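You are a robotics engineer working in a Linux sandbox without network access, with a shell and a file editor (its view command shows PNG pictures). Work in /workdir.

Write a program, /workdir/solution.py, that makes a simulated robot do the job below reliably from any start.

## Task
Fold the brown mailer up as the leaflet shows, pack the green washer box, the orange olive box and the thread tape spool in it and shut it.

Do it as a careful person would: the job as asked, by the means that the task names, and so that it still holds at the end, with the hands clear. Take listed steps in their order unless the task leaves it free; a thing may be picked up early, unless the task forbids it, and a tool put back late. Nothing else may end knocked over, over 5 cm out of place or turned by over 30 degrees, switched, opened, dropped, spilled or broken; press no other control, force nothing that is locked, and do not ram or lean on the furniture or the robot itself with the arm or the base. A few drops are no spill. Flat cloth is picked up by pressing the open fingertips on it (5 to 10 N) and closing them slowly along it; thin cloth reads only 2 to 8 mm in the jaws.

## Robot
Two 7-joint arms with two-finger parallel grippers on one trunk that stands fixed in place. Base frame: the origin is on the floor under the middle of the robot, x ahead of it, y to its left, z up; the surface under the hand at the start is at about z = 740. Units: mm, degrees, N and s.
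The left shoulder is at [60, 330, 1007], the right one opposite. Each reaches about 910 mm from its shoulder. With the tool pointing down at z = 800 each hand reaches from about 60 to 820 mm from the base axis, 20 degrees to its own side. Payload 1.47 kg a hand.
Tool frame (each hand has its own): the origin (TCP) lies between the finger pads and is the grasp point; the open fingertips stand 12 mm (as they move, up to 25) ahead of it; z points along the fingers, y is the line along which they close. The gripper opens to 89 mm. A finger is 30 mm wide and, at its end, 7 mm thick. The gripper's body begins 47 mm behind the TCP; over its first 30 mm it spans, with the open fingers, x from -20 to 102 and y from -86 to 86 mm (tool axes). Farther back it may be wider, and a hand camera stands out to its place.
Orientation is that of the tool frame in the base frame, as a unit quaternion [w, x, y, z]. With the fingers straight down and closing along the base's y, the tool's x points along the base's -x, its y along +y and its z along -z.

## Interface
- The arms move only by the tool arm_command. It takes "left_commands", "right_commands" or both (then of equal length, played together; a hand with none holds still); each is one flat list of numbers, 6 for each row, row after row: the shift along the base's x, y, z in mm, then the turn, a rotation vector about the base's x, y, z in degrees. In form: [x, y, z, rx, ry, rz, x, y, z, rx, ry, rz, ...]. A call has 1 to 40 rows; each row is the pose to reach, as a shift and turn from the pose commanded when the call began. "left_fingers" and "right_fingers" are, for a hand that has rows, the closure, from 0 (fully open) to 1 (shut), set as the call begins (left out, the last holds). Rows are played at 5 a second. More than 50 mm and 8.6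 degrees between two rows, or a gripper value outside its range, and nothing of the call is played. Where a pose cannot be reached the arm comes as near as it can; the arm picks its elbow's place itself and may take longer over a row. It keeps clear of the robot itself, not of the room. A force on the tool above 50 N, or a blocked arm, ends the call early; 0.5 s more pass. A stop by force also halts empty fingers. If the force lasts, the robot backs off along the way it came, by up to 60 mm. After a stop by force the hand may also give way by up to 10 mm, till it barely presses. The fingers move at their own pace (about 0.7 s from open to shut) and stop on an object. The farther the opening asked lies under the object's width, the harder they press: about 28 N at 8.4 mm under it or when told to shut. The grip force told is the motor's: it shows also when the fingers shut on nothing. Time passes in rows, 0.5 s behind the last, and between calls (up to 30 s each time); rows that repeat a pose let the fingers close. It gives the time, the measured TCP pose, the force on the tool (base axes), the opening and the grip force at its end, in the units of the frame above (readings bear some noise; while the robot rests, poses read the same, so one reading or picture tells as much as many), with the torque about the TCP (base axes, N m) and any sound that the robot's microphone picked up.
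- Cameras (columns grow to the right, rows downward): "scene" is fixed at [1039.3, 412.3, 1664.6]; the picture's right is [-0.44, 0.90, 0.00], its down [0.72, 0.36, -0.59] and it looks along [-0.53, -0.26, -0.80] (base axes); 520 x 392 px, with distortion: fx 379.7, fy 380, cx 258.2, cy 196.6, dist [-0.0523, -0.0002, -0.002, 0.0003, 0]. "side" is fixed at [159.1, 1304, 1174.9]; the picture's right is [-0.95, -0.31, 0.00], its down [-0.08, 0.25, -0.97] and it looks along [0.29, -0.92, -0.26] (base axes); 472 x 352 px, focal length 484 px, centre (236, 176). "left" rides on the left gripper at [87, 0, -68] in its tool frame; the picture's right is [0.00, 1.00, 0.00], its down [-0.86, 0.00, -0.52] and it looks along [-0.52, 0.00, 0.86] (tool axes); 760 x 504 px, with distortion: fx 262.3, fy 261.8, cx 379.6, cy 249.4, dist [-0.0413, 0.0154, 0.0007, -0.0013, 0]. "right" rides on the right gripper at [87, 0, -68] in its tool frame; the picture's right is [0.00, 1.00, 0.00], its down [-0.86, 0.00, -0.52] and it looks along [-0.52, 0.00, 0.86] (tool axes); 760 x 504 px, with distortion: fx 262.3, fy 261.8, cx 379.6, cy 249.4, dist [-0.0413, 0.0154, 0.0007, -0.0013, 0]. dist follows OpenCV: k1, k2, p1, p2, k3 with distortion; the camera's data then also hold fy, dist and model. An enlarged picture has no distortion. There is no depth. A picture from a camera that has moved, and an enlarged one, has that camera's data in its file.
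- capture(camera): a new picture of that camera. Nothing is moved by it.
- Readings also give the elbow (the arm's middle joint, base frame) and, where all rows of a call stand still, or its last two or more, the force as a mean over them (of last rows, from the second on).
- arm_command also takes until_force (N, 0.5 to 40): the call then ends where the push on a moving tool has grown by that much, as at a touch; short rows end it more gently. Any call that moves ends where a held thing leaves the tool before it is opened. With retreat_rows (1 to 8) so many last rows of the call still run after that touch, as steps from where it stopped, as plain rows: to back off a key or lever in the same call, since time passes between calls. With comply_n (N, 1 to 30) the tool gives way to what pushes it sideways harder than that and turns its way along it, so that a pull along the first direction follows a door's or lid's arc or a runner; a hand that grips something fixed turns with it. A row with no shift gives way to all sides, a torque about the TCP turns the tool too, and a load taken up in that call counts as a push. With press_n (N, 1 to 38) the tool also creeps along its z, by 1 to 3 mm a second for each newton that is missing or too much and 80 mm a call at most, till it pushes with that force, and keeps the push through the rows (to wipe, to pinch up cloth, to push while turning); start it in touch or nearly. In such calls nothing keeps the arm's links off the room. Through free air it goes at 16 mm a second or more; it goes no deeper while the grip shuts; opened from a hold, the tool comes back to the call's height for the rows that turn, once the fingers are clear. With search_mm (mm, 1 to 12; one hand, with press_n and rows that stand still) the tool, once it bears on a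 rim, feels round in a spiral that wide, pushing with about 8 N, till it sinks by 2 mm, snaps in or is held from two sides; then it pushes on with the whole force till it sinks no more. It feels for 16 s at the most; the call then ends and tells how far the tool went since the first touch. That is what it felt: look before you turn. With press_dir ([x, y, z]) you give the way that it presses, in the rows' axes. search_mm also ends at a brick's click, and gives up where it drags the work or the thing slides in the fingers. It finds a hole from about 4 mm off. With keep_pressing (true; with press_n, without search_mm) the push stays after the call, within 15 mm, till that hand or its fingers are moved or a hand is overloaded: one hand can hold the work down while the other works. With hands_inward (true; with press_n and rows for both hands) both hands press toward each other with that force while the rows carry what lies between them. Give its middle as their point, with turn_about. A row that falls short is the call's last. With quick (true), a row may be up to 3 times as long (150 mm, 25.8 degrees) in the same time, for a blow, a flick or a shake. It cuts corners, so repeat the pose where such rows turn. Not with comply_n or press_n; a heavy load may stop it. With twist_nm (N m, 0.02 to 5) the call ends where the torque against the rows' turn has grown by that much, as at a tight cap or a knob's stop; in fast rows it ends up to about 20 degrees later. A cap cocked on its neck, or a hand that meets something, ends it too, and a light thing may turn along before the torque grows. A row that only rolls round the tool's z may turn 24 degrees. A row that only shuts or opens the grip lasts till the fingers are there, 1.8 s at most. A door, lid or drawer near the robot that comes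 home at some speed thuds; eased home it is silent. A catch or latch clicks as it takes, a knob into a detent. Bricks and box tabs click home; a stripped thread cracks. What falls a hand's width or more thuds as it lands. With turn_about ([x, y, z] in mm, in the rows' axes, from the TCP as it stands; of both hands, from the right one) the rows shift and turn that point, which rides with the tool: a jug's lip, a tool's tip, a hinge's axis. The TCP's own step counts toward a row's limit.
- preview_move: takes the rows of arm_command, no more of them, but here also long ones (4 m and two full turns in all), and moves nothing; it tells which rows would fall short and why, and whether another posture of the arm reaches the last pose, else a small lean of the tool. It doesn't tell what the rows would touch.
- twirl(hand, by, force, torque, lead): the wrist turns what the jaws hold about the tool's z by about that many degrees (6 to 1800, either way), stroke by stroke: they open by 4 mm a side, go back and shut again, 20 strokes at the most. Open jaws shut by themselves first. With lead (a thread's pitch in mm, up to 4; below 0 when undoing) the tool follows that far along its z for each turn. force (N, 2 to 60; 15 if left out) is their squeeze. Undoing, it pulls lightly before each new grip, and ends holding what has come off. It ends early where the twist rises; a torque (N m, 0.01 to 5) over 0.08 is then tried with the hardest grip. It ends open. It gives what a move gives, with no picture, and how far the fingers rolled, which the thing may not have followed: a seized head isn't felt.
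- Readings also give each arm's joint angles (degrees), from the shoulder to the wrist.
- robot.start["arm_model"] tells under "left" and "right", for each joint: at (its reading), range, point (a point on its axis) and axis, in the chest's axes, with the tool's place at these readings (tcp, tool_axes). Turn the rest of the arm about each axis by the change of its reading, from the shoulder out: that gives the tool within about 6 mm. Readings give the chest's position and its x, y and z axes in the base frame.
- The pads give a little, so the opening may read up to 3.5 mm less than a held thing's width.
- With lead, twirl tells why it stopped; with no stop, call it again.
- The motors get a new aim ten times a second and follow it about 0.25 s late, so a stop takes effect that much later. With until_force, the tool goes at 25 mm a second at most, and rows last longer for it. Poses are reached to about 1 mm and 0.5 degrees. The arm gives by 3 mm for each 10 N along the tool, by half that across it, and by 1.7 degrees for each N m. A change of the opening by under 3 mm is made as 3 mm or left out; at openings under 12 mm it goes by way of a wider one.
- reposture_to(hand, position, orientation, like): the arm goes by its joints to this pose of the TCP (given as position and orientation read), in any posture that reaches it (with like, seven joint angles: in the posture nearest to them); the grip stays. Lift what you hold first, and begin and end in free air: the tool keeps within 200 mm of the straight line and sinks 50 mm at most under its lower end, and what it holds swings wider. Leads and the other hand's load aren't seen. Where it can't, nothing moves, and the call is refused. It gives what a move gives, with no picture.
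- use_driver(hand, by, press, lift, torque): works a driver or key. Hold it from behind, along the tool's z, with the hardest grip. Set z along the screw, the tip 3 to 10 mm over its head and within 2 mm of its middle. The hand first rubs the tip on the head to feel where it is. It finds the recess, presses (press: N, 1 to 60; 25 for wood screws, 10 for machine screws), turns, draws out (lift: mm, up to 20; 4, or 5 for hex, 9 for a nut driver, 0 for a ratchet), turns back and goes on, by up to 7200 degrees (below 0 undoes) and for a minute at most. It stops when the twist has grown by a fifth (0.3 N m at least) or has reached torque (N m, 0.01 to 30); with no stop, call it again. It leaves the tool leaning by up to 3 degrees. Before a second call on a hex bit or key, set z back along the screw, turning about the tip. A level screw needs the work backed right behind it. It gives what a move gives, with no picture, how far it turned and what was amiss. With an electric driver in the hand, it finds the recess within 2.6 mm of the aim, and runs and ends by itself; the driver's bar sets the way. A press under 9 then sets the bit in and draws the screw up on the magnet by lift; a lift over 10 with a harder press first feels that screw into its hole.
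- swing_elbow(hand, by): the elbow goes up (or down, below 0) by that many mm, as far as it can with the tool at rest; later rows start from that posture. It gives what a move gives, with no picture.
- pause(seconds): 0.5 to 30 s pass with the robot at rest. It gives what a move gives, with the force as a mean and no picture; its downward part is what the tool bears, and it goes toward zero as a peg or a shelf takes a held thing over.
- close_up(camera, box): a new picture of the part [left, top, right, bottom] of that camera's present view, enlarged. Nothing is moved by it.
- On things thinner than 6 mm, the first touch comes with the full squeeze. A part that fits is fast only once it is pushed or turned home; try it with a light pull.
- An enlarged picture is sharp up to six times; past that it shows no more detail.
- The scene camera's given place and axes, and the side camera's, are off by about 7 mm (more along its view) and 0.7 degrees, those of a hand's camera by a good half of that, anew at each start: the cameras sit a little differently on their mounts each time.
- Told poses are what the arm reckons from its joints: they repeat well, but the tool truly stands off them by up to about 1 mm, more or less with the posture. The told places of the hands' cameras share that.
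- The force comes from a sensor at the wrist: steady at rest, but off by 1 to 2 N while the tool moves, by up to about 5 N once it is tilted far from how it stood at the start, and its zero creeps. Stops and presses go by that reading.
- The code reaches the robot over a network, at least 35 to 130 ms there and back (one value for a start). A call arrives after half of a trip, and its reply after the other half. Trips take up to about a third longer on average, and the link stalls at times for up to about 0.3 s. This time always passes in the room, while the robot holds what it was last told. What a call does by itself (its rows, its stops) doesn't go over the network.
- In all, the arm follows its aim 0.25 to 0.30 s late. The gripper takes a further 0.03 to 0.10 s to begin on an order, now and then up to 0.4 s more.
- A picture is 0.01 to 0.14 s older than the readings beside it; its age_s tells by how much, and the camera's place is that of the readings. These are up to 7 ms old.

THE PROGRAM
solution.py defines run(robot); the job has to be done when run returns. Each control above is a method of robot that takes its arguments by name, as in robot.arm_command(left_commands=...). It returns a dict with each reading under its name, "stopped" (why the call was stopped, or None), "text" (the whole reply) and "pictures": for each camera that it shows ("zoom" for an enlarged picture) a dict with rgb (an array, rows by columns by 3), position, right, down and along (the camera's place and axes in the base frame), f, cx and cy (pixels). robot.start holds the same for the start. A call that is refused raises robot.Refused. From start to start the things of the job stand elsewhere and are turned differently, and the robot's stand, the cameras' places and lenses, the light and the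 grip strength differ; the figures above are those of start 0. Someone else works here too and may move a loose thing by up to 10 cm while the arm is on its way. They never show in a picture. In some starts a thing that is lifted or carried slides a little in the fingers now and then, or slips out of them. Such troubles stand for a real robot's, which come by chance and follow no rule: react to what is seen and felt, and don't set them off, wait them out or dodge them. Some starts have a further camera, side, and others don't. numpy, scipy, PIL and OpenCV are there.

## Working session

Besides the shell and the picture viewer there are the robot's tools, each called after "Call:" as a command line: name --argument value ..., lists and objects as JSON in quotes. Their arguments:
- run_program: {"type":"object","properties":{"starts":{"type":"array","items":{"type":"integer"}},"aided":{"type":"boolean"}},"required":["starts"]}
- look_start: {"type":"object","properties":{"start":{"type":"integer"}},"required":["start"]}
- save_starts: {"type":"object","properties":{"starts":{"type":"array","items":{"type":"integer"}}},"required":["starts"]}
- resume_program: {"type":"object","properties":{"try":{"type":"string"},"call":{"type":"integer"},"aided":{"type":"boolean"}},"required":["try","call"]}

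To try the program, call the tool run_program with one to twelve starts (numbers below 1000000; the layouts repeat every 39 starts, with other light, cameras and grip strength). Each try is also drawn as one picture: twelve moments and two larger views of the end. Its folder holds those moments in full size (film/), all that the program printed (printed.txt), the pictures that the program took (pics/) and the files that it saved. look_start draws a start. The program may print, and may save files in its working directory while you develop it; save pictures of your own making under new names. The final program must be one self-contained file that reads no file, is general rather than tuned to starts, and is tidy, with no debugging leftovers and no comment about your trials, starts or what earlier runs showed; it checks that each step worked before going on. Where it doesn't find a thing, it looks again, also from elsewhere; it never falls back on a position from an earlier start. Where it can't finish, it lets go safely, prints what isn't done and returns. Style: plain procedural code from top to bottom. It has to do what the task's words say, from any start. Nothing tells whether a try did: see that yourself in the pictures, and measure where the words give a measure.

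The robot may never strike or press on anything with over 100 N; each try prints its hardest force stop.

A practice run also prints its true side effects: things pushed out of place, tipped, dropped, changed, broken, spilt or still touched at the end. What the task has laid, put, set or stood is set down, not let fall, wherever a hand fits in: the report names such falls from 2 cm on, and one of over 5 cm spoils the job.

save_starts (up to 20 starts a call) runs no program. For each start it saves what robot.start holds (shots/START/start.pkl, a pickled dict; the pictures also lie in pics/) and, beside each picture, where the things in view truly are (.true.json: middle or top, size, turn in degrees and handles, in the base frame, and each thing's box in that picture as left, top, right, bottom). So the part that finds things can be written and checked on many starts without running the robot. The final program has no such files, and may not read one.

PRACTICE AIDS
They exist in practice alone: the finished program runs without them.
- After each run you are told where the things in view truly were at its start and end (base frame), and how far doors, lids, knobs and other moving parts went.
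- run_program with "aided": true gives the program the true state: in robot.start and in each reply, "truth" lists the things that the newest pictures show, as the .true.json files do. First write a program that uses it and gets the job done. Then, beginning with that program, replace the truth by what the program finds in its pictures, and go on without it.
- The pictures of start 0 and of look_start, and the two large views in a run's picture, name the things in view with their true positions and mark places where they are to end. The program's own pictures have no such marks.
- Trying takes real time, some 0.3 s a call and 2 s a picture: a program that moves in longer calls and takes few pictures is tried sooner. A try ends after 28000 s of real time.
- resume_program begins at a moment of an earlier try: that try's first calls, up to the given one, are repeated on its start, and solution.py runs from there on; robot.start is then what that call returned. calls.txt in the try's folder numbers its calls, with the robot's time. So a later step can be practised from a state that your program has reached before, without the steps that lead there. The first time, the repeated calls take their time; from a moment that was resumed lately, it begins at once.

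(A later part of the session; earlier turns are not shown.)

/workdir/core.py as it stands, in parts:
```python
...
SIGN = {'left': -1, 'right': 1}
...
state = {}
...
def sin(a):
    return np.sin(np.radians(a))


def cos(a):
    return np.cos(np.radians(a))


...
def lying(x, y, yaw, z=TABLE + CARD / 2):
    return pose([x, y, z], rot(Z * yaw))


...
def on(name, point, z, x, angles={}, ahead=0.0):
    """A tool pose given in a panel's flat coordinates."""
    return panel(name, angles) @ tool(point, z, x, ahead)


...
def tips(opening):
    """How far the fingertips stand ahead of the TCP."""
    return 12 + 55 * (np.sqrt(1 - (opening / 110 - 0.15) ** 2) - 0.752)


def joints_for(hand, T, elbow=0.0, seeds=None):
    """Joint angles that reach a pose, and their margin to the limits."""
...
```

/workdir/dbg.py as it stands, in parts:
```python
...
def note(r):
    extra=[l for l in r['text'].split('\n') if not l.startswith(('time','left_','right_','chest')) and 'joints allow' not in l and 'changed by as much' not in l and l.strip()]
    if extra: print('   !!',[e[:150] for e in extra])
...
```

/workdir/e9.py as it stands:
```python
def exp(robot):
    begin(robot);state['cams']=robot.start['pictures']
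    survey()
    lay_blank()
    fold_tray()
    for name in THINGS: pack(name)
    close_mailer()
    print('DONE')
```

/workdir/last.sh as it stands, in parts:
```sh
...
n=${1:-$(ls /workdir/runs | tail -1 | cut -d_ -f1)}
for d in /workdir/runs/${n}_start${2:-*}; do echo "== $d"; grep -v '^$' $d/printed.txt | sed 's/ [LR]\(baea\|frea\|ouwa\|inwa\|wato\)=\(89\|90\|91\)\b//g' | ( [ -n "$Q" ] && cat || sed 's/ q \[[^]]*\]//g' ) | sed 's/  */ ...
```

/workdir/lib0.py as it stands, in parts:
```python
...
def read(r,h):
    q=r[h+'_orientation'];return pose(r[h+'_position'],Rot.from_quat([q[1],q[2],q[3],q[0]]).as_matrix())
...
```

```bash
cd /workdir && sed -i "s/not l.startswith(('time','left_','right_','chest'))/not l.startswith(('time','left_','right_','chest','stops so far'))/" dbg.py && sed -i "s/grep -v '^\$' \$d\/printed.txt/grep -v '^\$' \$d\/printed.txt | grep -v \"^ *!! .'stops so far[^']*'.\$\"/" last.sh && cat last.sh | head -5 | cut -c1-200; for s in 0 7 28 33; do G='FAILED|plough|squeezed|heard|pinched|settled|^ears ANG|limit|^left|^right' W=215 ./last.sh 034 $s; done; sed -n 28,36p runs/034_start16/calls.txt | cut -c1-250
```

```text
#!/bin/bash
# last.sh [run number] : prints the logs of that run
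n=${1:-$(ls /workdir/runs | tail -1 | cut -d_ -f1)}
for d in /workdir/runs/${n}_start${2:-*}; do echo "== $d"; grep -v '^$' $d/printed.txt | grep -v "^ *!! .'stops so far[^']*'.$" | sed 's/ [LR]\(baea\|frea\|ouwa\|inwa\|wato\)=\(89\|90\|91\)\b//g' | ( 
== /workdir/runs/034_start0
 !! ['stops so far: 1, the hardest at 50 N', 'stopped in row 8 (left hand): the force on the tool passed its limit at 50 N (the readings are from after the stop); the commanded pose is now the mea']
ears ANG bawa=59 frwa=90 Lbaea=71 Lfrea=81 Rbaea=73 Rfrea=81 ([442.0, -1.0, 742.0], -90.0, 0)
settled t=266.0 | r tip [88. 4.3 6.4] err [0.2 -0. 0.3] 0.2d F [0.7 -0.4 0.9] op 3.2
pinched ANG bawa=86 frwa=89 li=-13 ([444.0, 0.0, 742.0], -90.0, 0)
plough t=298.3 | l tip [-65.9 -26.8 42.6] err [0.1 0.2 0.5] 0.3d F [-0.9 -0.1 0.7] op 60.5 | r tip [88.7 5.1 7.4] err [0.8 0.8 1.3] 0.1d F [2.3 0.2 4.5] op 3.2
squeezed t=302.9 | l tip [-89.7 -26.2 11.6] err [0.4 0.8 4.3] 0.6d F [-3. -1.3 11.2] op 3.2 | r tip [87.6 4.9 7.] err [-0.2 0.6 0.9] 0.3d F [0.6 1.5 2.7] op 3.2
heard None t=304.9
FAILED the side wall is not in the jaws
== /workdir/runs/034_start7
ears ANG bawa=57 frwa=90 Lbaea=63 Lfrea=75 Rbaea=74 Rfrea=82 ([493.0, -13.0, 742.0], -90.0, 0)
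settled t=271.4 | r tip [87.6 4. 5.9] err [0.1 -0. 0.2] 0.1d F [0.7 -0.4 0.] op 2.8
pinched ANG bawa=85 frwa=89 li=-12 ([495.0, -13.0, 742.0], -90.0, 0)
plough t=304.8 | l tip [-66.5 -27.2 42.8] err [-0.5 -0.1 0.7] 0.2d F [-1.5 -0.5 1.] op 60.5 | r tip [87.5 3.7 7.3] err [-0.1 -0.3 1.6] 0.1d F [1.8 -0.1 2.8] op 3.2
squeezed t=309.7 | l tip [-90.3 -26.4 10.5] err [-0.4 0.6 3.2] 0.4d F [-2.4 1. 6.8] op 3.2 | r tip [87.1 3.9 7.4] err [-0.4 -0.2 1.7] 0.3d F [0.4 0.2 2.3] op 3.2
heard None t=311.8
FAILED the side wall is not in the jaws
== /workdir/runs/034_start28
 !! ['stops so far: 1, the hardest at 50 N', 'stopped in row 8 (left hand): the force on the tool passed its limit at 50 N (the readings are from after the stop); the commanded pose is now the mea']
 !! ['stops so far: 2, the hardest at 50 N', 'stopped in row 4 (left hand): the force on the tool passed its limit at 50 N (the readings are from after the stop); the commanded pose is now the mea']
 !! ['stops so far: 3, the hardest at 50 N', 'stopped in row 9 (right hand): the force on the tool passed its limit at 50 N (the readings are from after the stop); the commanded pose is now the me']
 !! ['stops so far: 4, the hardest at 50 N', 'stopped in row 7 (right hand): the force on the tool passed its limit at 50 N (the readings are from after the stop); the commanded pose is now the me']
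 !! ['stops so far: 5, the hardest at 50 N', 'stopped in row 7 (right hand): the force on the tool passed its limit at 50 N (the readings are from after the stop); the commanded pose is now the me']
 !! ['stops so far: 6, the hardest at 50 N', 'stopped in row 8 (right hand): the force on the tool passed its limit at 50 N (the readings are from after the stop); the commanded pose is now the me']
 !! ['stops so far: 7, the hardest at 50 N', 'stopped in row 10 (right hand): the force on the tool passed its limit at 50 N (the readings are from after the stop); the commanded pose is now the m']
ears ANG bawa=61 frwa=90 Lbaea=73 Lfrea=82 Rbaea=74 Rfrea=83 ([418.0, 0.0, 741.0], -90.0, 0)
settled t=432.9 | r tip [88.7 4.5 8.1] err [0.4 -0. 0.3] 0.1d F [0.6 -0.4 0.5] op 3.3
pinched ANG bawa=85 frwa=90 li=-13 ([420.0, 2.0, 742.0], -91.0, 1)
plough t=466.1 | l tip [-65.6 -27.3 42.2] err [0.3 -0.2 0.1] 0.3d F [-0.7 -0.8 2.] op 60.5 | r tip [87.7 4.4 9.] err [-0.6 0. 1.2] 0.0d F [-0.1 0.4 3.2] op 3.3
squeezed t=472.5 | l tip [-90.5 -26.5 8.1] err [-0.6 0.4 1.1] 0.2d F [-1.4 0.6 4.9] op 9.2 | r tip [89.1 4.7 8.8] err [0.8 0.3 1.] 0.1d F [-0.4 -0.5 -0.4] op 3.3
heard None t=474.6
left ANG bawa=85 frwa=90 Linwa=101 Lwato=79 ([418.0, 0.0, 742.0], -90.0, 0)
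 !! ['heard: click, click', 'stops so far: 7, the hardest at 50 N']
plough t=501.4 | l tip [-89.3 -26.3 7.9] err [0.6 0.7 0.9] 0.2d F [-0.7 0. 4.4] op 9.2 | r tip [65.7 -27.3 42.] err [-0.3 -0.2 -0.] 0.2d F [-0.9 -0.3 1.2] op 60.1
squeezed t=506.2 | l tip [-89.7 -26.1 7.9] err [0.3 0.7 0.9] 0.5d F [-0.8 0.3 4.1] op 9.2 | r tip [90.9 -26.9 8.5] err [0.8 0.2 1.5] 0.3d F [1.5 -0.4 6.] op 9.2
heard None t=508.3
right ANG Linwa=100 Lwato=80 Rinwa=100 Rwato=80 ([418.0, -1.0, 741.0], -90.0, 0)
 !! ['heard: click, click', 'stops so far: 7, the hardest at 50 N']
FAILED the hand found nothing to press on
== /workdir/runs/034_start33
 !! ['stops so far: 1, the hardest at 50 N', 'stopped in row 6 (right hand): the force on the tool passed its limit at 50 N (the readings are from after the stop); the commanded pose is now the me']
 !! ['stops so far: 2, the hardest at 50 N', 'stopped in row 5 (right hand): the force on the tool passed its limit at 50 N (the readings are from after the stop); the commanded pose is now the me']
ears ANG bawa=56 frwa=90 Lbaea=72 Lfrea=81 Rbaea=74 Rfrea=82 ([418.0, 2.0, 742.0], -90.0, 0)
settled t=347.0 | r tip [88.3 4.7 8.3] err [0.4 -0. 0.3] 0.3d F [1. -0.4 0.5] op 3.2
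pinched ANG bawa=82 frwa=90 li=-10 ([420.0, 3.0, 743.0], -91.0, 1)
plough t=379.0 | l tip [-66.3 -27.1 43.5] err [-0.4 -0.1 1.3] 0.2d F [-2.6 -0.4 3.6] op 61.2 | r tip [88.5 4.8 9.] err [0.5 0.2 1.] 0.2d F [1.4 0.1 3.1] op 3.2
squeezed t=386.2 | l tip [-90.3 -27.2 6.5] err [-0.3 -0.2 -0.5] 0.2d F [-1.5 0.8 -0.2] op 9.2 | r tip [89.1 4.4 9.3] err [1.2 -0.1 1.3] 0.3d F [1.1 -0.5 0.4] op 3.2
heard None t=387.8
left ANG bawa=82 frwa=89 Linwa=113 Lwato=67 ([418.0, 2.0, 742.0], -90.0, 0)
plough t=413.3 | l tip [-90.4 -26.5 6.8] err [-0.4 0.3 -0.2] 0.3d F [-2.7 0.4 -1.5] op 9.2 | r tip [66.3 -26.2 43.8] err [0.3 0.9 1.6] 0.1d F [2.7 -1. 4.1] op 61.2
squeezed t=418.9 | l tip [-90.1 -26.8 6.7] err [-0.1 0.1 -0.3] 0.2d F [0. 0.2 -0.4] op 9.2 | r tip [90.2 -27.7 7.2] err [0.3 -0.7 0.2] 0.1d F [-0.4 -0.3 0.1] op 9.2
heard None t=420.5
 !! ['stops so far: 3, the hardest at 57 N', 'stopped in row 6 (left hand): the force on the tool passed its limit at 57 N (the readings are from after the stop); the commanded pose is now the mea']
FAILED a move was cut short: stopped in row 6 (left hand): the force on the tool passed its limit at 57 N (the readings are from after the stop); the commanded pose is now the measured one
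28 47.7 s arm_command
29 49.4 s arm_command
30 50.9 s arm_command
31 50.9 s capture
32 52.8 s reposture_to
33 54.9 s reposture_to
34 56.5 s arm_command
35 56.6 s capture
36 56.8 s capture
```

View /workdir/runs/034_start28/sheet.png

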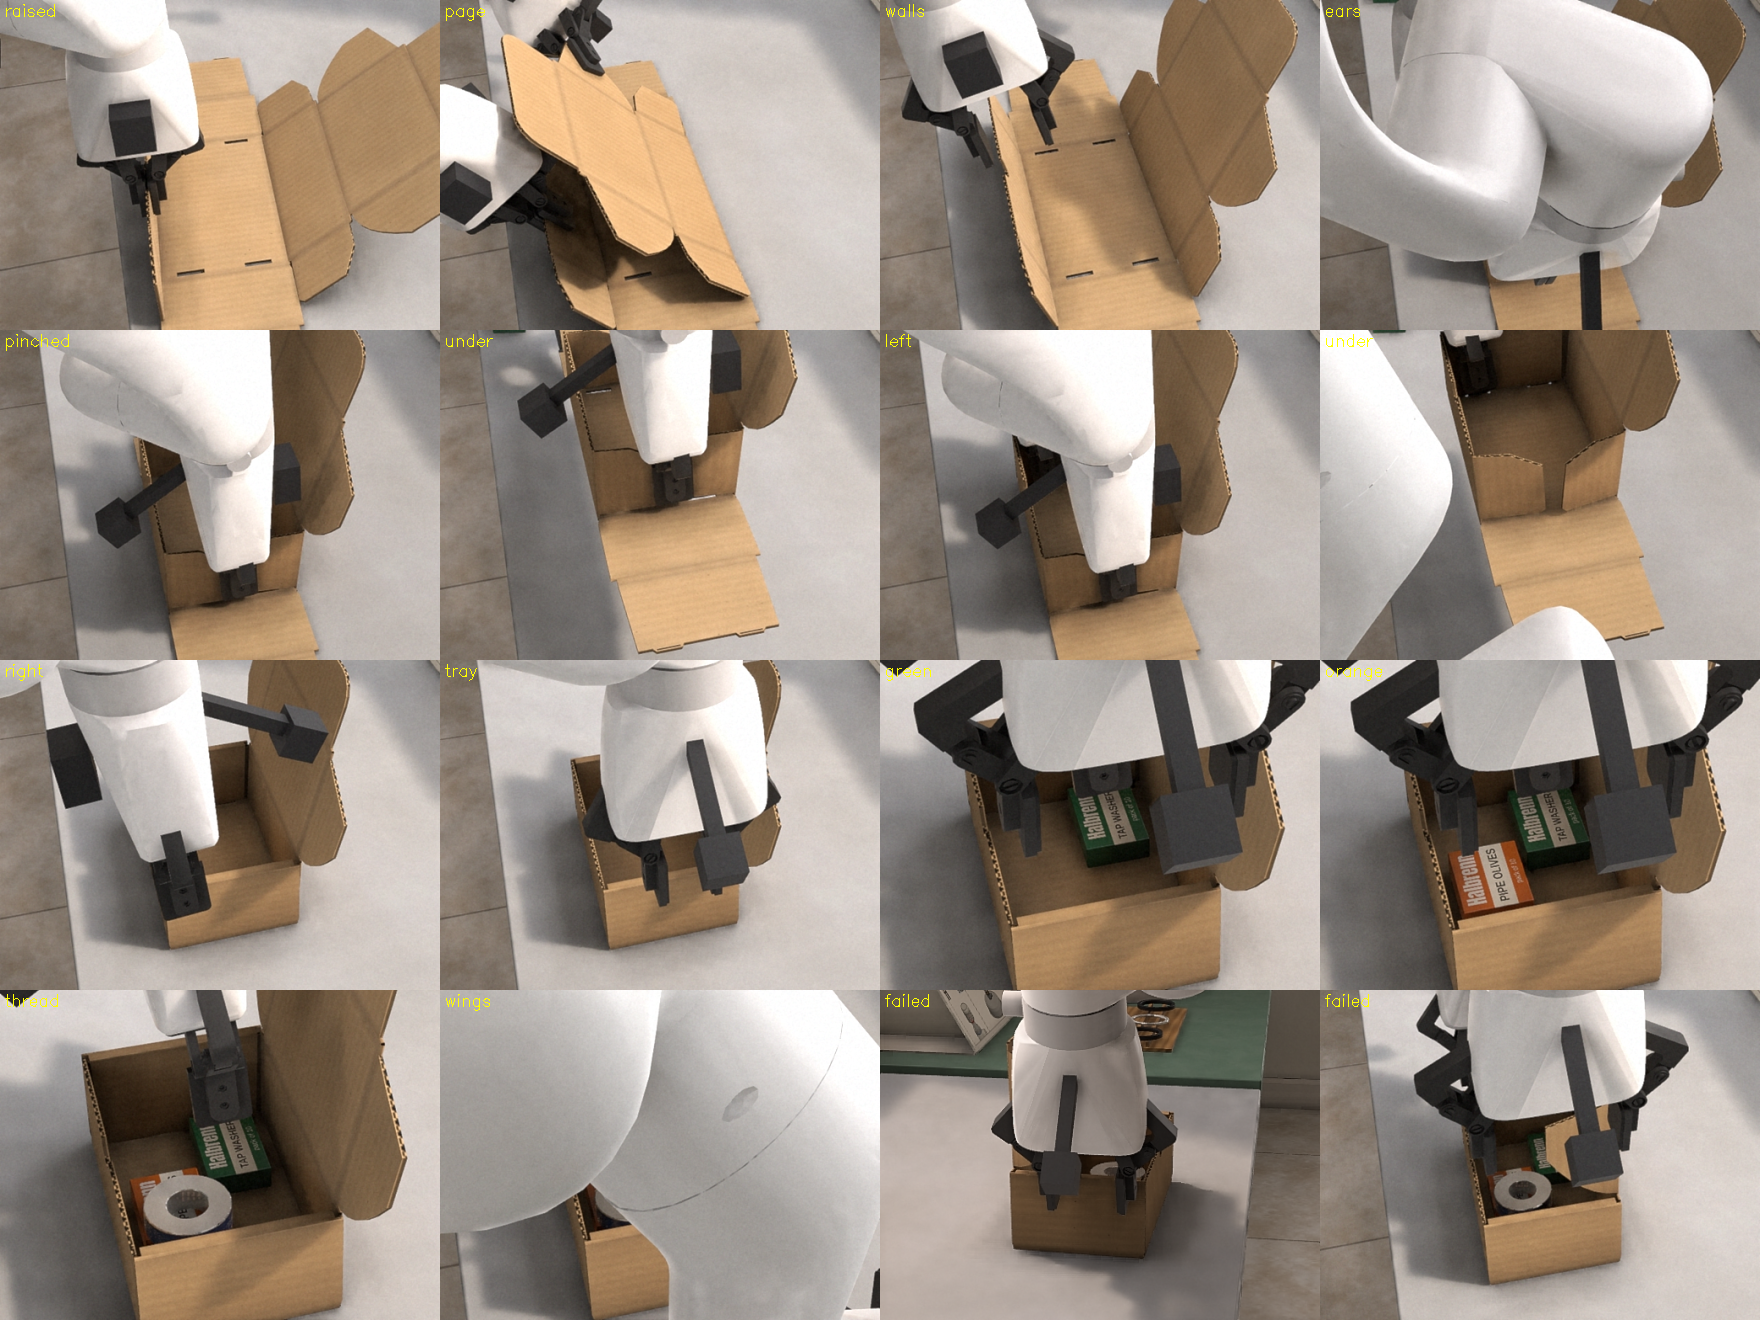

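```bash
cd /workdir && W=200 ./last.sh 034 28 | awk '/^right ANG/{f=1} f' ; W=200 G='^@|pressed' ./last.sh 034 28 | head -32
```

```text
right ANG Linwa=100 Lwato=80 Rinwa=100 Rwato=80 ([418.0, -1.0, 741.0], -90.0, 0)
@ mailer t=521.2 match 0.87 [418.1 -0.6 -89.4] ERR [0.1 0.7 0.3] li=-17
 !! ['heard: click, click', 'stops so far: 7, the hardest at 50 N']
seated t=532.8 | l tip [-88.3 -11.1 69.3] err [0. 0. 0.] 0.0d F [-4. -5.9 18.7] op 31.2 | r tip [89.4 -11.4 69.4] err [0. 0. 0.] 0.0d F [3.6 -6.2 18.8] op 31.7
 !! ['stops so far: 7, the hardest at 50 N', 'stopped in row 3 (left hand): the held thing left the tool; the commanded pose is now the measured one']
tray ANG ([418.0, -1.0, 741.0], -90.0, 0)
@ green washer box t=547.2 | g [326 440 256] s0.81 ERR [0. 1.] -1
grasped t=552.4 | l tip [-441.3 -86.7 9.1] err [0.1 0.2 0.8] 0.2d F [0. -0.4 0.3] op 62.0
@ mailer t=560.5 match 0.94 [418.6 -0.4 -89.8] ERR [0.6 0.9 -0.1] li=-14
set down t=567.7 | l tip [-10. 23.9 12.] err [0. 0. 0.] 0.0d F [-0.1 0.1 0.5] op 62.0
nudged t=577.1 | l tip [-4.4 24.1 9.2] err [0.1 0.1 0.6] 0.0d F [0. 0. 1.1] op 0.0
@ green washer box t=580.7 | g [442 46 90] s0.82 ERR [0. 1.] 0
green ANG bawa=89 frwa=89 li=-12 ([418.0, -1.0, 741.0], -90.0, 0)
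@ orange olive box t=591.7 | o [474 488 114] s0.77 ERR [-1. 2.] 0
grasped t=597.2 | l tip [-488.3 57.5 5.1] err [-0.2 0.1 -0.] 0.1d F [-0.1 -0.2 0.1] op 56.1
@ mailer t=605.9 match 0.93 [418.7 -0.6 -89.7] ERR [0.7 0.7 -0.1] li=-14
set down t=613.5 | l tip [-0.1 -23.1 8.2] err [0. 0. 0.] 0.0d F [0.2 0.2 0.2] op 56.1
nudged t=620.3 | l tip [43.1 -22.9 10.7] err [0. 0. 0.] 0.0d F [-0.4 -0.4 0.1] op 0.0
@ orange olive box t=624.5 | o [397 -3 90] s0.67 ERR [1. 0.] -1
orange ANG bawa=89 frwa=89 li=-12 ([418.0, -4.0, 741.0], -89.0, 0)
@ thread tape spool t=641.9 | t [603 -300 10] s0.75 ERR [1. -4.] -0
grasped t=647.9 | r tip [299.9 182.5 2.9] err [-0.3 -0.3 -0.1] 0.3d F [-0.9 -0.6 -0.6] op 51.9
@ mailer t=652.7 match 0.89 [417.3 -3.1 -89.4] ERR [-0.7 0.5 -0.2] li=-14
set down t=659.9 | r tip [21.1 -11.7 21.7] err [0. 0. 0.] 0.0d F [-0.7 -0.4 -0.6] op 51.7
@ thread tape spool t=666.3 | t [415 -26 104] s0.48 ERR [12. -2.] -0
thread ANG bawa=89 frwa=89 li=-12 ([418.0, -4.0, 741.0], -89.0, 0)
@ mailer t=678.4 match 0.89 [417.2 -3.1 -89.4] ERR [-0.8 0.6 -0.2] li=-14
side wall t=690.6 | r tip [90.6 -15. 28.2] err [0.6 -0.1 0.1] 0.3d F [-0.9 -0.5 -1.2] op 9.7
tuck flap t=699.1 | l tip [-36. 89.4 200.8] err [0.3 -0.1 0.] 0.1d F [-0.1 -0. -0.9] op 2.9
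hem t=724.6 | l tip [-44.8 63.5 118.5] err [-2.3 0.2 -0.2] 0.1d F [-4.2 -0.7 -1.] op 33.2
side wall t=740.7 | l tip [-90.4 -15. 27.7] err [-0.5 -0. -0.3] 0.2d F [-0.8 0.3 1.1] op 9.7
hem t=762.0 | r tip [41.7 63.7 117.9] err [-0.3 0.6 -0.4] 0.3d F [-1.2 -1.9 -0.2] op 14.1
wings ANG Lliwi=54 Rliwi=92 ([416.0, 0.0, 741.0], -90.0, 0)
@ mailer t=776.0 match 0.99 [417.2 1.8 -89.6] ERR [1. 1.6 0.4] li=-3/-2 tufl=56/57 Lliwi=53/54 Rliwi=77/92 OVERRIDE
FAILED the hand found nothing to press on
end t=789.6 | l tip [-102.5 -8. 54.9] err [-0.5 -0.1 0.5] 0.2d F [-0.1 0.6 -0.3] op 50.4 | r tip [197.8 -16.2 224.5] err [0.2 0.3 -0.3] 0.1d F [-0.9 -0.3 -1.1] op 80.3
failed ANG bawa=89 frwa=90 Lliwi=57 Rliwi=92 tufl=57 ([419.0, -8.0, 741.0], -92.0, 0)
== /workdir/runs/034_start28
@ survey t=10.9 match 0.96 [544.5 220.1 129.1] ERR [-0.7 -0.3 0.1] edge 280.0 mounts [[-2.6, 3.1, -2.1, 0.2, -0.0, -0.1], [-0.9, 0.9, -7.8, 0.0, -0.2, -0.2]] | g [326 441 78] ERR [0. 2.] 1 | o [502 41
@ orange olive box t=22.1 | o [500 412 114] s0.78 ERR [0. 1.] -1
@ orange olive box t=36.5 | o [474 487 114] s0.75 ERR [-1. 1.] 0
@ thread tape spool t=40.5 | t [584 -237 122] s0.82 ERR [-1. -2.] 0
@ thread tape spool t=55.2 | t [601 -298 22] s0.83 ERR [-1. -2.] -0
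@ mailer t=62.4 match 0.97 [544.1 220.8 129.1] ERR [-1.1 0.7 0.2]
pressed t=71.4 | l tip [59.9 -60.5 0.5] err [0. 0. 0.] 0.0d F [3.2 3. 12.9] op 0.0 | r tip [43.7 108.5 0.2] err [0. 0. 0.] 0.0d F [-1.5 5.4 12.] op 0.0
@ meant t=80.2 [447.4 131.3 -174.6]
@ mailer t=86.3 match 0.95 [470.5 102.7 -174.1] ERR [-0.5 0.3 -0.]
pressed t=93.4 | l tip [-62.1 -35. 0.4] err [0. 0. 0.] 0.0d F [4.8 -3.1 12.8] op 0.0 | r tip [70.1 71.7 0.2] err [0. 0. 0.] 0.0d F [4.2 3. 12.4] op 0.0
@ meant t=97.9 [376.4 40.7 -117.8]
@ mailer t=103.3 match 0.97 [451.3 82.2 -162.6] ERR [-0.3 0.2 0.2]
pressed t=111.0 | l tip [-74.9 -15.6 0.6] err [0. 0. 0.] 0.0d F [3.4 -3.8 12.9] op 0.0 | r tip [75.8 63. 0.6] err [0. 0. 0.] 0.0d F [3.7 2.6 12.5] op 0.0
@ meant t=115.6 [372.2 30.5 -106.4]
@ mailer t=121.5 match 0.97 [446.6 78.1 -159.6] ERR [-0. 0.3 0.2]
pressed t=130.5 | l tip [-78.1 -11. 0.5] err [0. 0. 0.] 0.0d F [2.4 -4.8 12.6] op 0.0 | r tip [77.3 59.3 0.6] err [0. 0. 0.] 0.0d F [5.1 2.6 12.9] op 0.0
@ meant t=135.3 [371.5 27.7 -103.3]
@ mailer t=140.6 match 0.93 [425.1 62. -146.1] ERR [-0.3 0.5 -0.]
pressed t=147.8 | l tip [-86.4 10.5 0.5] err [0. 0. 0.] 0.0d F [1.9 -4.9 12.6] op 0.0 | r tip [80.7 42.7 0.3] err [0. 0. 0.] 0.0d F [5.6 1.1 12.9] op 0.0
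@ meant t=152.9 [370. 15. -90.]
@ mailer t=158.5 match 0.95 [411. 53.9 -136.8] ERR [-0.2 0.5 0.2]
pressed t=166.2 | l tip [-84.6 13.7 0.8] err [0. 0. 0.] 0.0d F [1.2 -4.9 12.7] op 0.0 | r tip [83.5 41.2 0.3] err [0. 0. 0.] 0.0d F [5.4 -0. 13.2] op 0.0
@ meant t=171.2 [370. 15. -90.]
@ mailer t=176.6 match 0.96 [402.1 46.9 -129.4] ERR [-0.3 0.9 -0.]
pressed t=183.3 | l tip [-83.1 15.6 0.7] err [0. 0. 0.] 0.0d F [0.3 -5.5 13.] op 0.0 | r tip [84.6 38.5 0.3] err [0. 0. 0.] 0.0d F [5.1 -1. 12.8] op 0.0
@ meant t=188.6 [370. 15. -90.]
@ mailer t=194.7 match 0.97 [394.6 38.8 -121.8] ERR [-0.4 0.5 -0.1]
pressed t=201.2 | l tip [-82.7 17.9 0.5] err [0. 0. 0.] 0.0d F [-0.6 -4.8 13.] op 0.0 | r tip [86.9 36.3 0.6] err [0. 0. 0.] 0.0d F [4.8 -1.3 13.] op 0.0
@ meant t=208.8 [370. 15. -90.]
@ mailer t=214.1 match 0.95 [372.5 16.4 -98.3] ERR [-0.8 0.4 -0.1]
pressed t=220.6 | l tip [-81.1 19.5 0.5] err [0. 0. 0.] 0.0d F [-2.5 -3.9 13.] op 0.0 | r tip [89.3 23.9 0.4] err [0. 0. 0.] 0.0d F [4.3 -3.7 12.8] op 0.0
```

```bash
cd /workdir && G='@ mailer|^ears|pushed|settled|^ear |front wall' W=170 ./last.sh 034 7 | tail -n +5;  G='^ears|pushed|settled' W=170 ./last.sh 034 33; cat > k4.py <<'E'
exec(open('core.py').read())
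np.set_printoptions(linewidth=200,suppress=True)
for mx in (415,488):
  state['mailer']=lying(mx,0,-90)
  for hand in ('left',):
    s=SIGN[hand]
    for lean in (0,10,20):
      def jaws(x, z, slope, width=60):
        inward = np.array([-s * sin(slope), 0, cos(slope)])
        along = np.array([-s * cos(slope), 0, -sin(slope)]) * cos(lean) + Y * sin(lean)
        return on('base', np.array([s * x, -10, z]) + inward * width / 2, along, -Y, ahead=tips(width))
      for el in (0,-30,30):
        print(mx,lean,el,[ (round(m),int(q[6]),int(q[4]),int(q[3])) for q,m in (joints_for(hand,jaws(*p),el) for p in [(310,90,40),(236,15,40),(165,57,40),(96.5,52,40),(96,45,68),(96,8,90)])])
E
python3 k4.py
```

```text
@ mailer t=128.4 match 0.81 [491.9 -18.7 -82.3] ERR [-0.1 2.9 0.4] bawa=32/33
@ mailer t=163.9 match 0.97 [489.2 1.2 -89.8] ERR [-0. 3.2 0.2] frwa=72/70 bawa=62/62 li=-2/-1
front wall t=173.7 | r tip [41.8 -57.9 35.4] err [-0.2 0.1 0.7] 0.1d F [0.3 -0.2 0.8] op 2.8
ear t=186.1 | l tip [-60.2 46.1 33.3] err [-0.7 0.1 0.1] 0.2d F [-3.7 -0.8 1.] op 0.0
ear t=200.4 | l tip [-62. -33. 22.3] err [-0.3 0.2 -0.2] 0.2d F [-1.9 1. 0.6] op 0.0
@ mailer t=211.9 match 0.93 [493.4 -15.2 -89.5] ERR [2.8 -1.1 0.4] frwa=71/71 bawa=65 li=-2
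front wall t=220.2 | l tip [-41.8 -58.7 34.9] err [0.2 -0. 0.2] 0.2d F [-0.7 0.2 0.8] op 2.8
ear t=232.6 | r tip [59.5 45.9 33.8] err [0.1 -0.2 0.5] 0.1d F [3. -1.8 0.5] op 0.0
ear t=246.8 | r tip [62.2 -32.8 23.2] err [0.5 0.4 0.7] 0.2d F [1.2 0.4 -0.1] op 0.0
ears ANG bawa=57 frwa=90 Lbaea=63 Lfrea=75 Rbaea=74 Rfrea=82 ([493.0, -13.0, 742.0], -90.0, 0)
ears t=261.1 | r tip [90.1 13.8 28.9] err [-0.5 -0.2 0.1] 0.4d F [0.4 -1. -0.6] op 3.2
pushed t=263.2 | r tip [88.2 10.4 23.8] err [-2.2 4. 10.9] 1.0d F [0.7 -2.4 17.5] op 3.2
pushed t=265.1 | r tip [87.8 6.3 13.6] err [-2.5 6.8 11.8] 1.2d F [-0.2 1.9 18.3] op 3.2
pushed t=266.8 | r tip [87.2 4.6 8.9] err [-3.1 8. 13.1] 1.4d F [-0.4 4.3 18.8] op 3.2
pushed t=268.3 | r tip [87.5 3.8 4.7] err [-2.9 9.1 13.9] 1.5d F [-0.6 5. 19.6] op 3.2
settled t=271.4 | r tip [87.6 4. 5.9] err [0.1 -0. 0.2] 0.1d F [0.7 -0.4 0.] op 2.8
== /workdir/runs/034_start33
ears ANG bawa=56 frwa=90 Lbaea=72 Lfrea=81 Rbaea=74 Rfrea=82 ([418.0, 2.0, 742.0], -90.0, 0)
ears t=337.2 | r tip [90.4 14.2 28.7] err [-0.1 0. -0.2] 0.1d F [-0.3 -0.1 -0.5] op 3.2
pushed t=339.2 | r tip [87.1 10.6 24.7] err [-3.1 3.9 11.7] 1.6d F [0.7 -1.8 20.] op 3.2
pushed t=341.0 | r tip [88. 7.3 16.6] err [-2.4 7.7 14.8] 1.3d F [1.4 2. 23.5] op 3.2
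pushed t=342.6 | r tip [87.6 5.8 11.8] err [-2.8 9.2 16.] 1.4d F [1.5 2.9 26.8] op 3.2
pushed t=344.0 | r tip [87.4 4.8 7.2] err [-2.9 10.2 16.4] 1.3d F [2. 3.4 28.7] op 3.2
settled t=347.0 | r tip [88.3 4.7 8.3] err [0.4 -0. 0.3] 0.3d F [1. -0.4 0.5] op 3.2
415 0 0 [(39, 126, 48, 141), (35, 118, 64, 145), (33, 127, 69, 148), (35, 128, 80, 146), (1, 173, 43, 144), (32, -142, 0, 136)]
415 0 -30 [(39, 126, 48, 141), (36, 115, 67, 145), (33, 127, 70, 148), (35, 128, 81, 146), (3, 171, 46, 143), (21, -154, 16, 135)]
415 0 30 [(39, 126, 48, 141), (35, 120, 59, 146), (33, 127, 69, 148), (34, 129, 78, 146), (-1, 175, 40, 144), (44, -130, -16, 135)]
415 10 0 [(31, 120, 57, 150), (28, 108, 77, 153), (25, 119, 84, 155), (35, -85, -85, 145), (7, 167, 55, 150), (38, -123, -19, 143)]
415 10 -30 [(30, 122, 54, 150), (28, 108, 79, 152), (25, 119, 83, 155), (33, -82, -80, 145), (8, 166, 56, 150), (37, -138, 0, 143)]
415 10 30 [(31, 119, 59, 149), (28, 109, 75, 153), (25, 119, 85, 155), (29, 118, 97, 152), (7, 168, 55, 150), (39, -111, -36, 141)]
415 20 0 [(23, 114, 67, 158), (30, -110, -89, 151), (24, -103, -78, 157), (23, -105, -60, 158), (27, -88, -64, 153), (36, -88, -57, 145)]
415 20 -30 [(22, 116, 63, 158), (24, -108, -82, 150), (25, -99, -76, 156), (24, -97, -61, 156), (30, -76, -75, 151), (34, -98, -43, 147)]
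415 20 30 [(23, 112, 71, 157), (22, 97, 93, 159), (20, 108, 103, 161), (20, -115, -56, 160), (24, -103, -48, 157), (37, -82, -67, 143)]
488 0 0 [(45, 130, 49, 128), (49, 123, 62, 131), (44, 131, 66, 134), (42, 133, 74, 132), (1, 173, 39, 130), (27, -147, 0, 123)]
488 0 -30 [(48, 126, 54, 127), (50, 119, 69, 130), (46, 129, 71, 133), (44, 131, 79, 132), (8, 166, 49, 129), (12, -163, 21, 122)]
488 0 30 [(41, 133, 44, 128), (46, 128, 53, 132), (41, 134, 61, 134), (40, 135, 68, 133), (-3, -178, 27, 131), (43, -132, -21, 122)]
488 10 0 [(44, 124, 59, 137), (41, 113, 75, 139), (39, 122, 80, 141), (42, 122, 90, 139), (7, 167, 49, 138), (42, -133, -15, 131)]
488 10 -30 [(44, 122, 61, 136), (42, 112, 80, 139), (39, 121, 83, 141), (31, -70, -85, 126), (13, 161, 58, 136), (21, -154, 13, 131)]
488 10 30 [(43, 125, 57, 137), (41, 116, 70, 140), (39, 123, 78, 141), (42, 122, 87, 139), (-2, 176, 36, 139), (52, -116, -38, 129)]
488 20 0 [(36, 116, 71, 145), (42, -95, -92, 134), (41, -90, -84, 140), (39, -93, -70, 141), (47, -26, -127, 124), (46, -102, -48, 135)]
488 20 -30 [(36, 116, 71, 145), (24, -94, -82, 134), (31, -87, -79, 139), (33, -85, -68, 139), (51, -48, -103, 129), (42, -127, -14, 138)]
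488 20 30 [(36, 116, 71, 145), (35, 102, 89, 145), (34, 110, 97, 147), (37, -103, -69, 143), (18, -104, -53, 144), (48, -91, -65, 132)]
```

```bash
cd /workdir && ls && cat mk.sh last.sh && wc -l core.py see.py lay.py fold.py dbg.py e9.py
```

```text
__pycache__
bak
c1.py
c2.py
core.py
dbg.py
e1.py
e2.py
e3.py
e4.py
e5.py
e6.py
e7.py
e8.py
e9.py
fake.py
fold.py
geo.py
k1.py
k2.py
k3.py
k4.py
kin.py
last.sh
lay.py
lib0.py
mk.sh
o1
o2
pics
r1.py
r2.py
reach.py
rec.pkl
runs
see.py
shots
solution.py
start0
steps.py
steps2.py
t1.py
t2.py
t3.py
t4.py
tools_truth.py
v
#!/bin/bash
cat "$@" > /workdir/solution.py; python3 -m py_compile /workdir/solution.py
#!/bin/bash
# last.sh [run number] : prints the logs of that run
n=${1:-$(ls /workdir/runs | tail -1 | cut -d_ -f1)}
for d in /workdir/runs/${n}_start${2:-*}; do echo "== $d"; grep -v '^$' $d/printed.txt | grep -v "^ *!! .'stops so far[^']*'.$" | sed 's/ [LR]\(baea\|frea\|ouwa\|inwa\|wato\)=\(89\|90\|91\)\b//g' | ( [ -n "$Q" ] && cat || sed 's/ q \[[^]]*\]//g' ) | sed 's/  */ /g; s/\[ /[/g; s/ \]/]/g' | grep -E "${G:-.}" | cut -c1-${W:-230}; [ -f $d/sheet.png ] && cp $d/sheet.png /workdir/v/sheet.png; done; true
  270 core.py
  252 see.py
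  248 lay.py
  440 fold.py
   97 dbg.py
    8 e9.py
 1315 total
```

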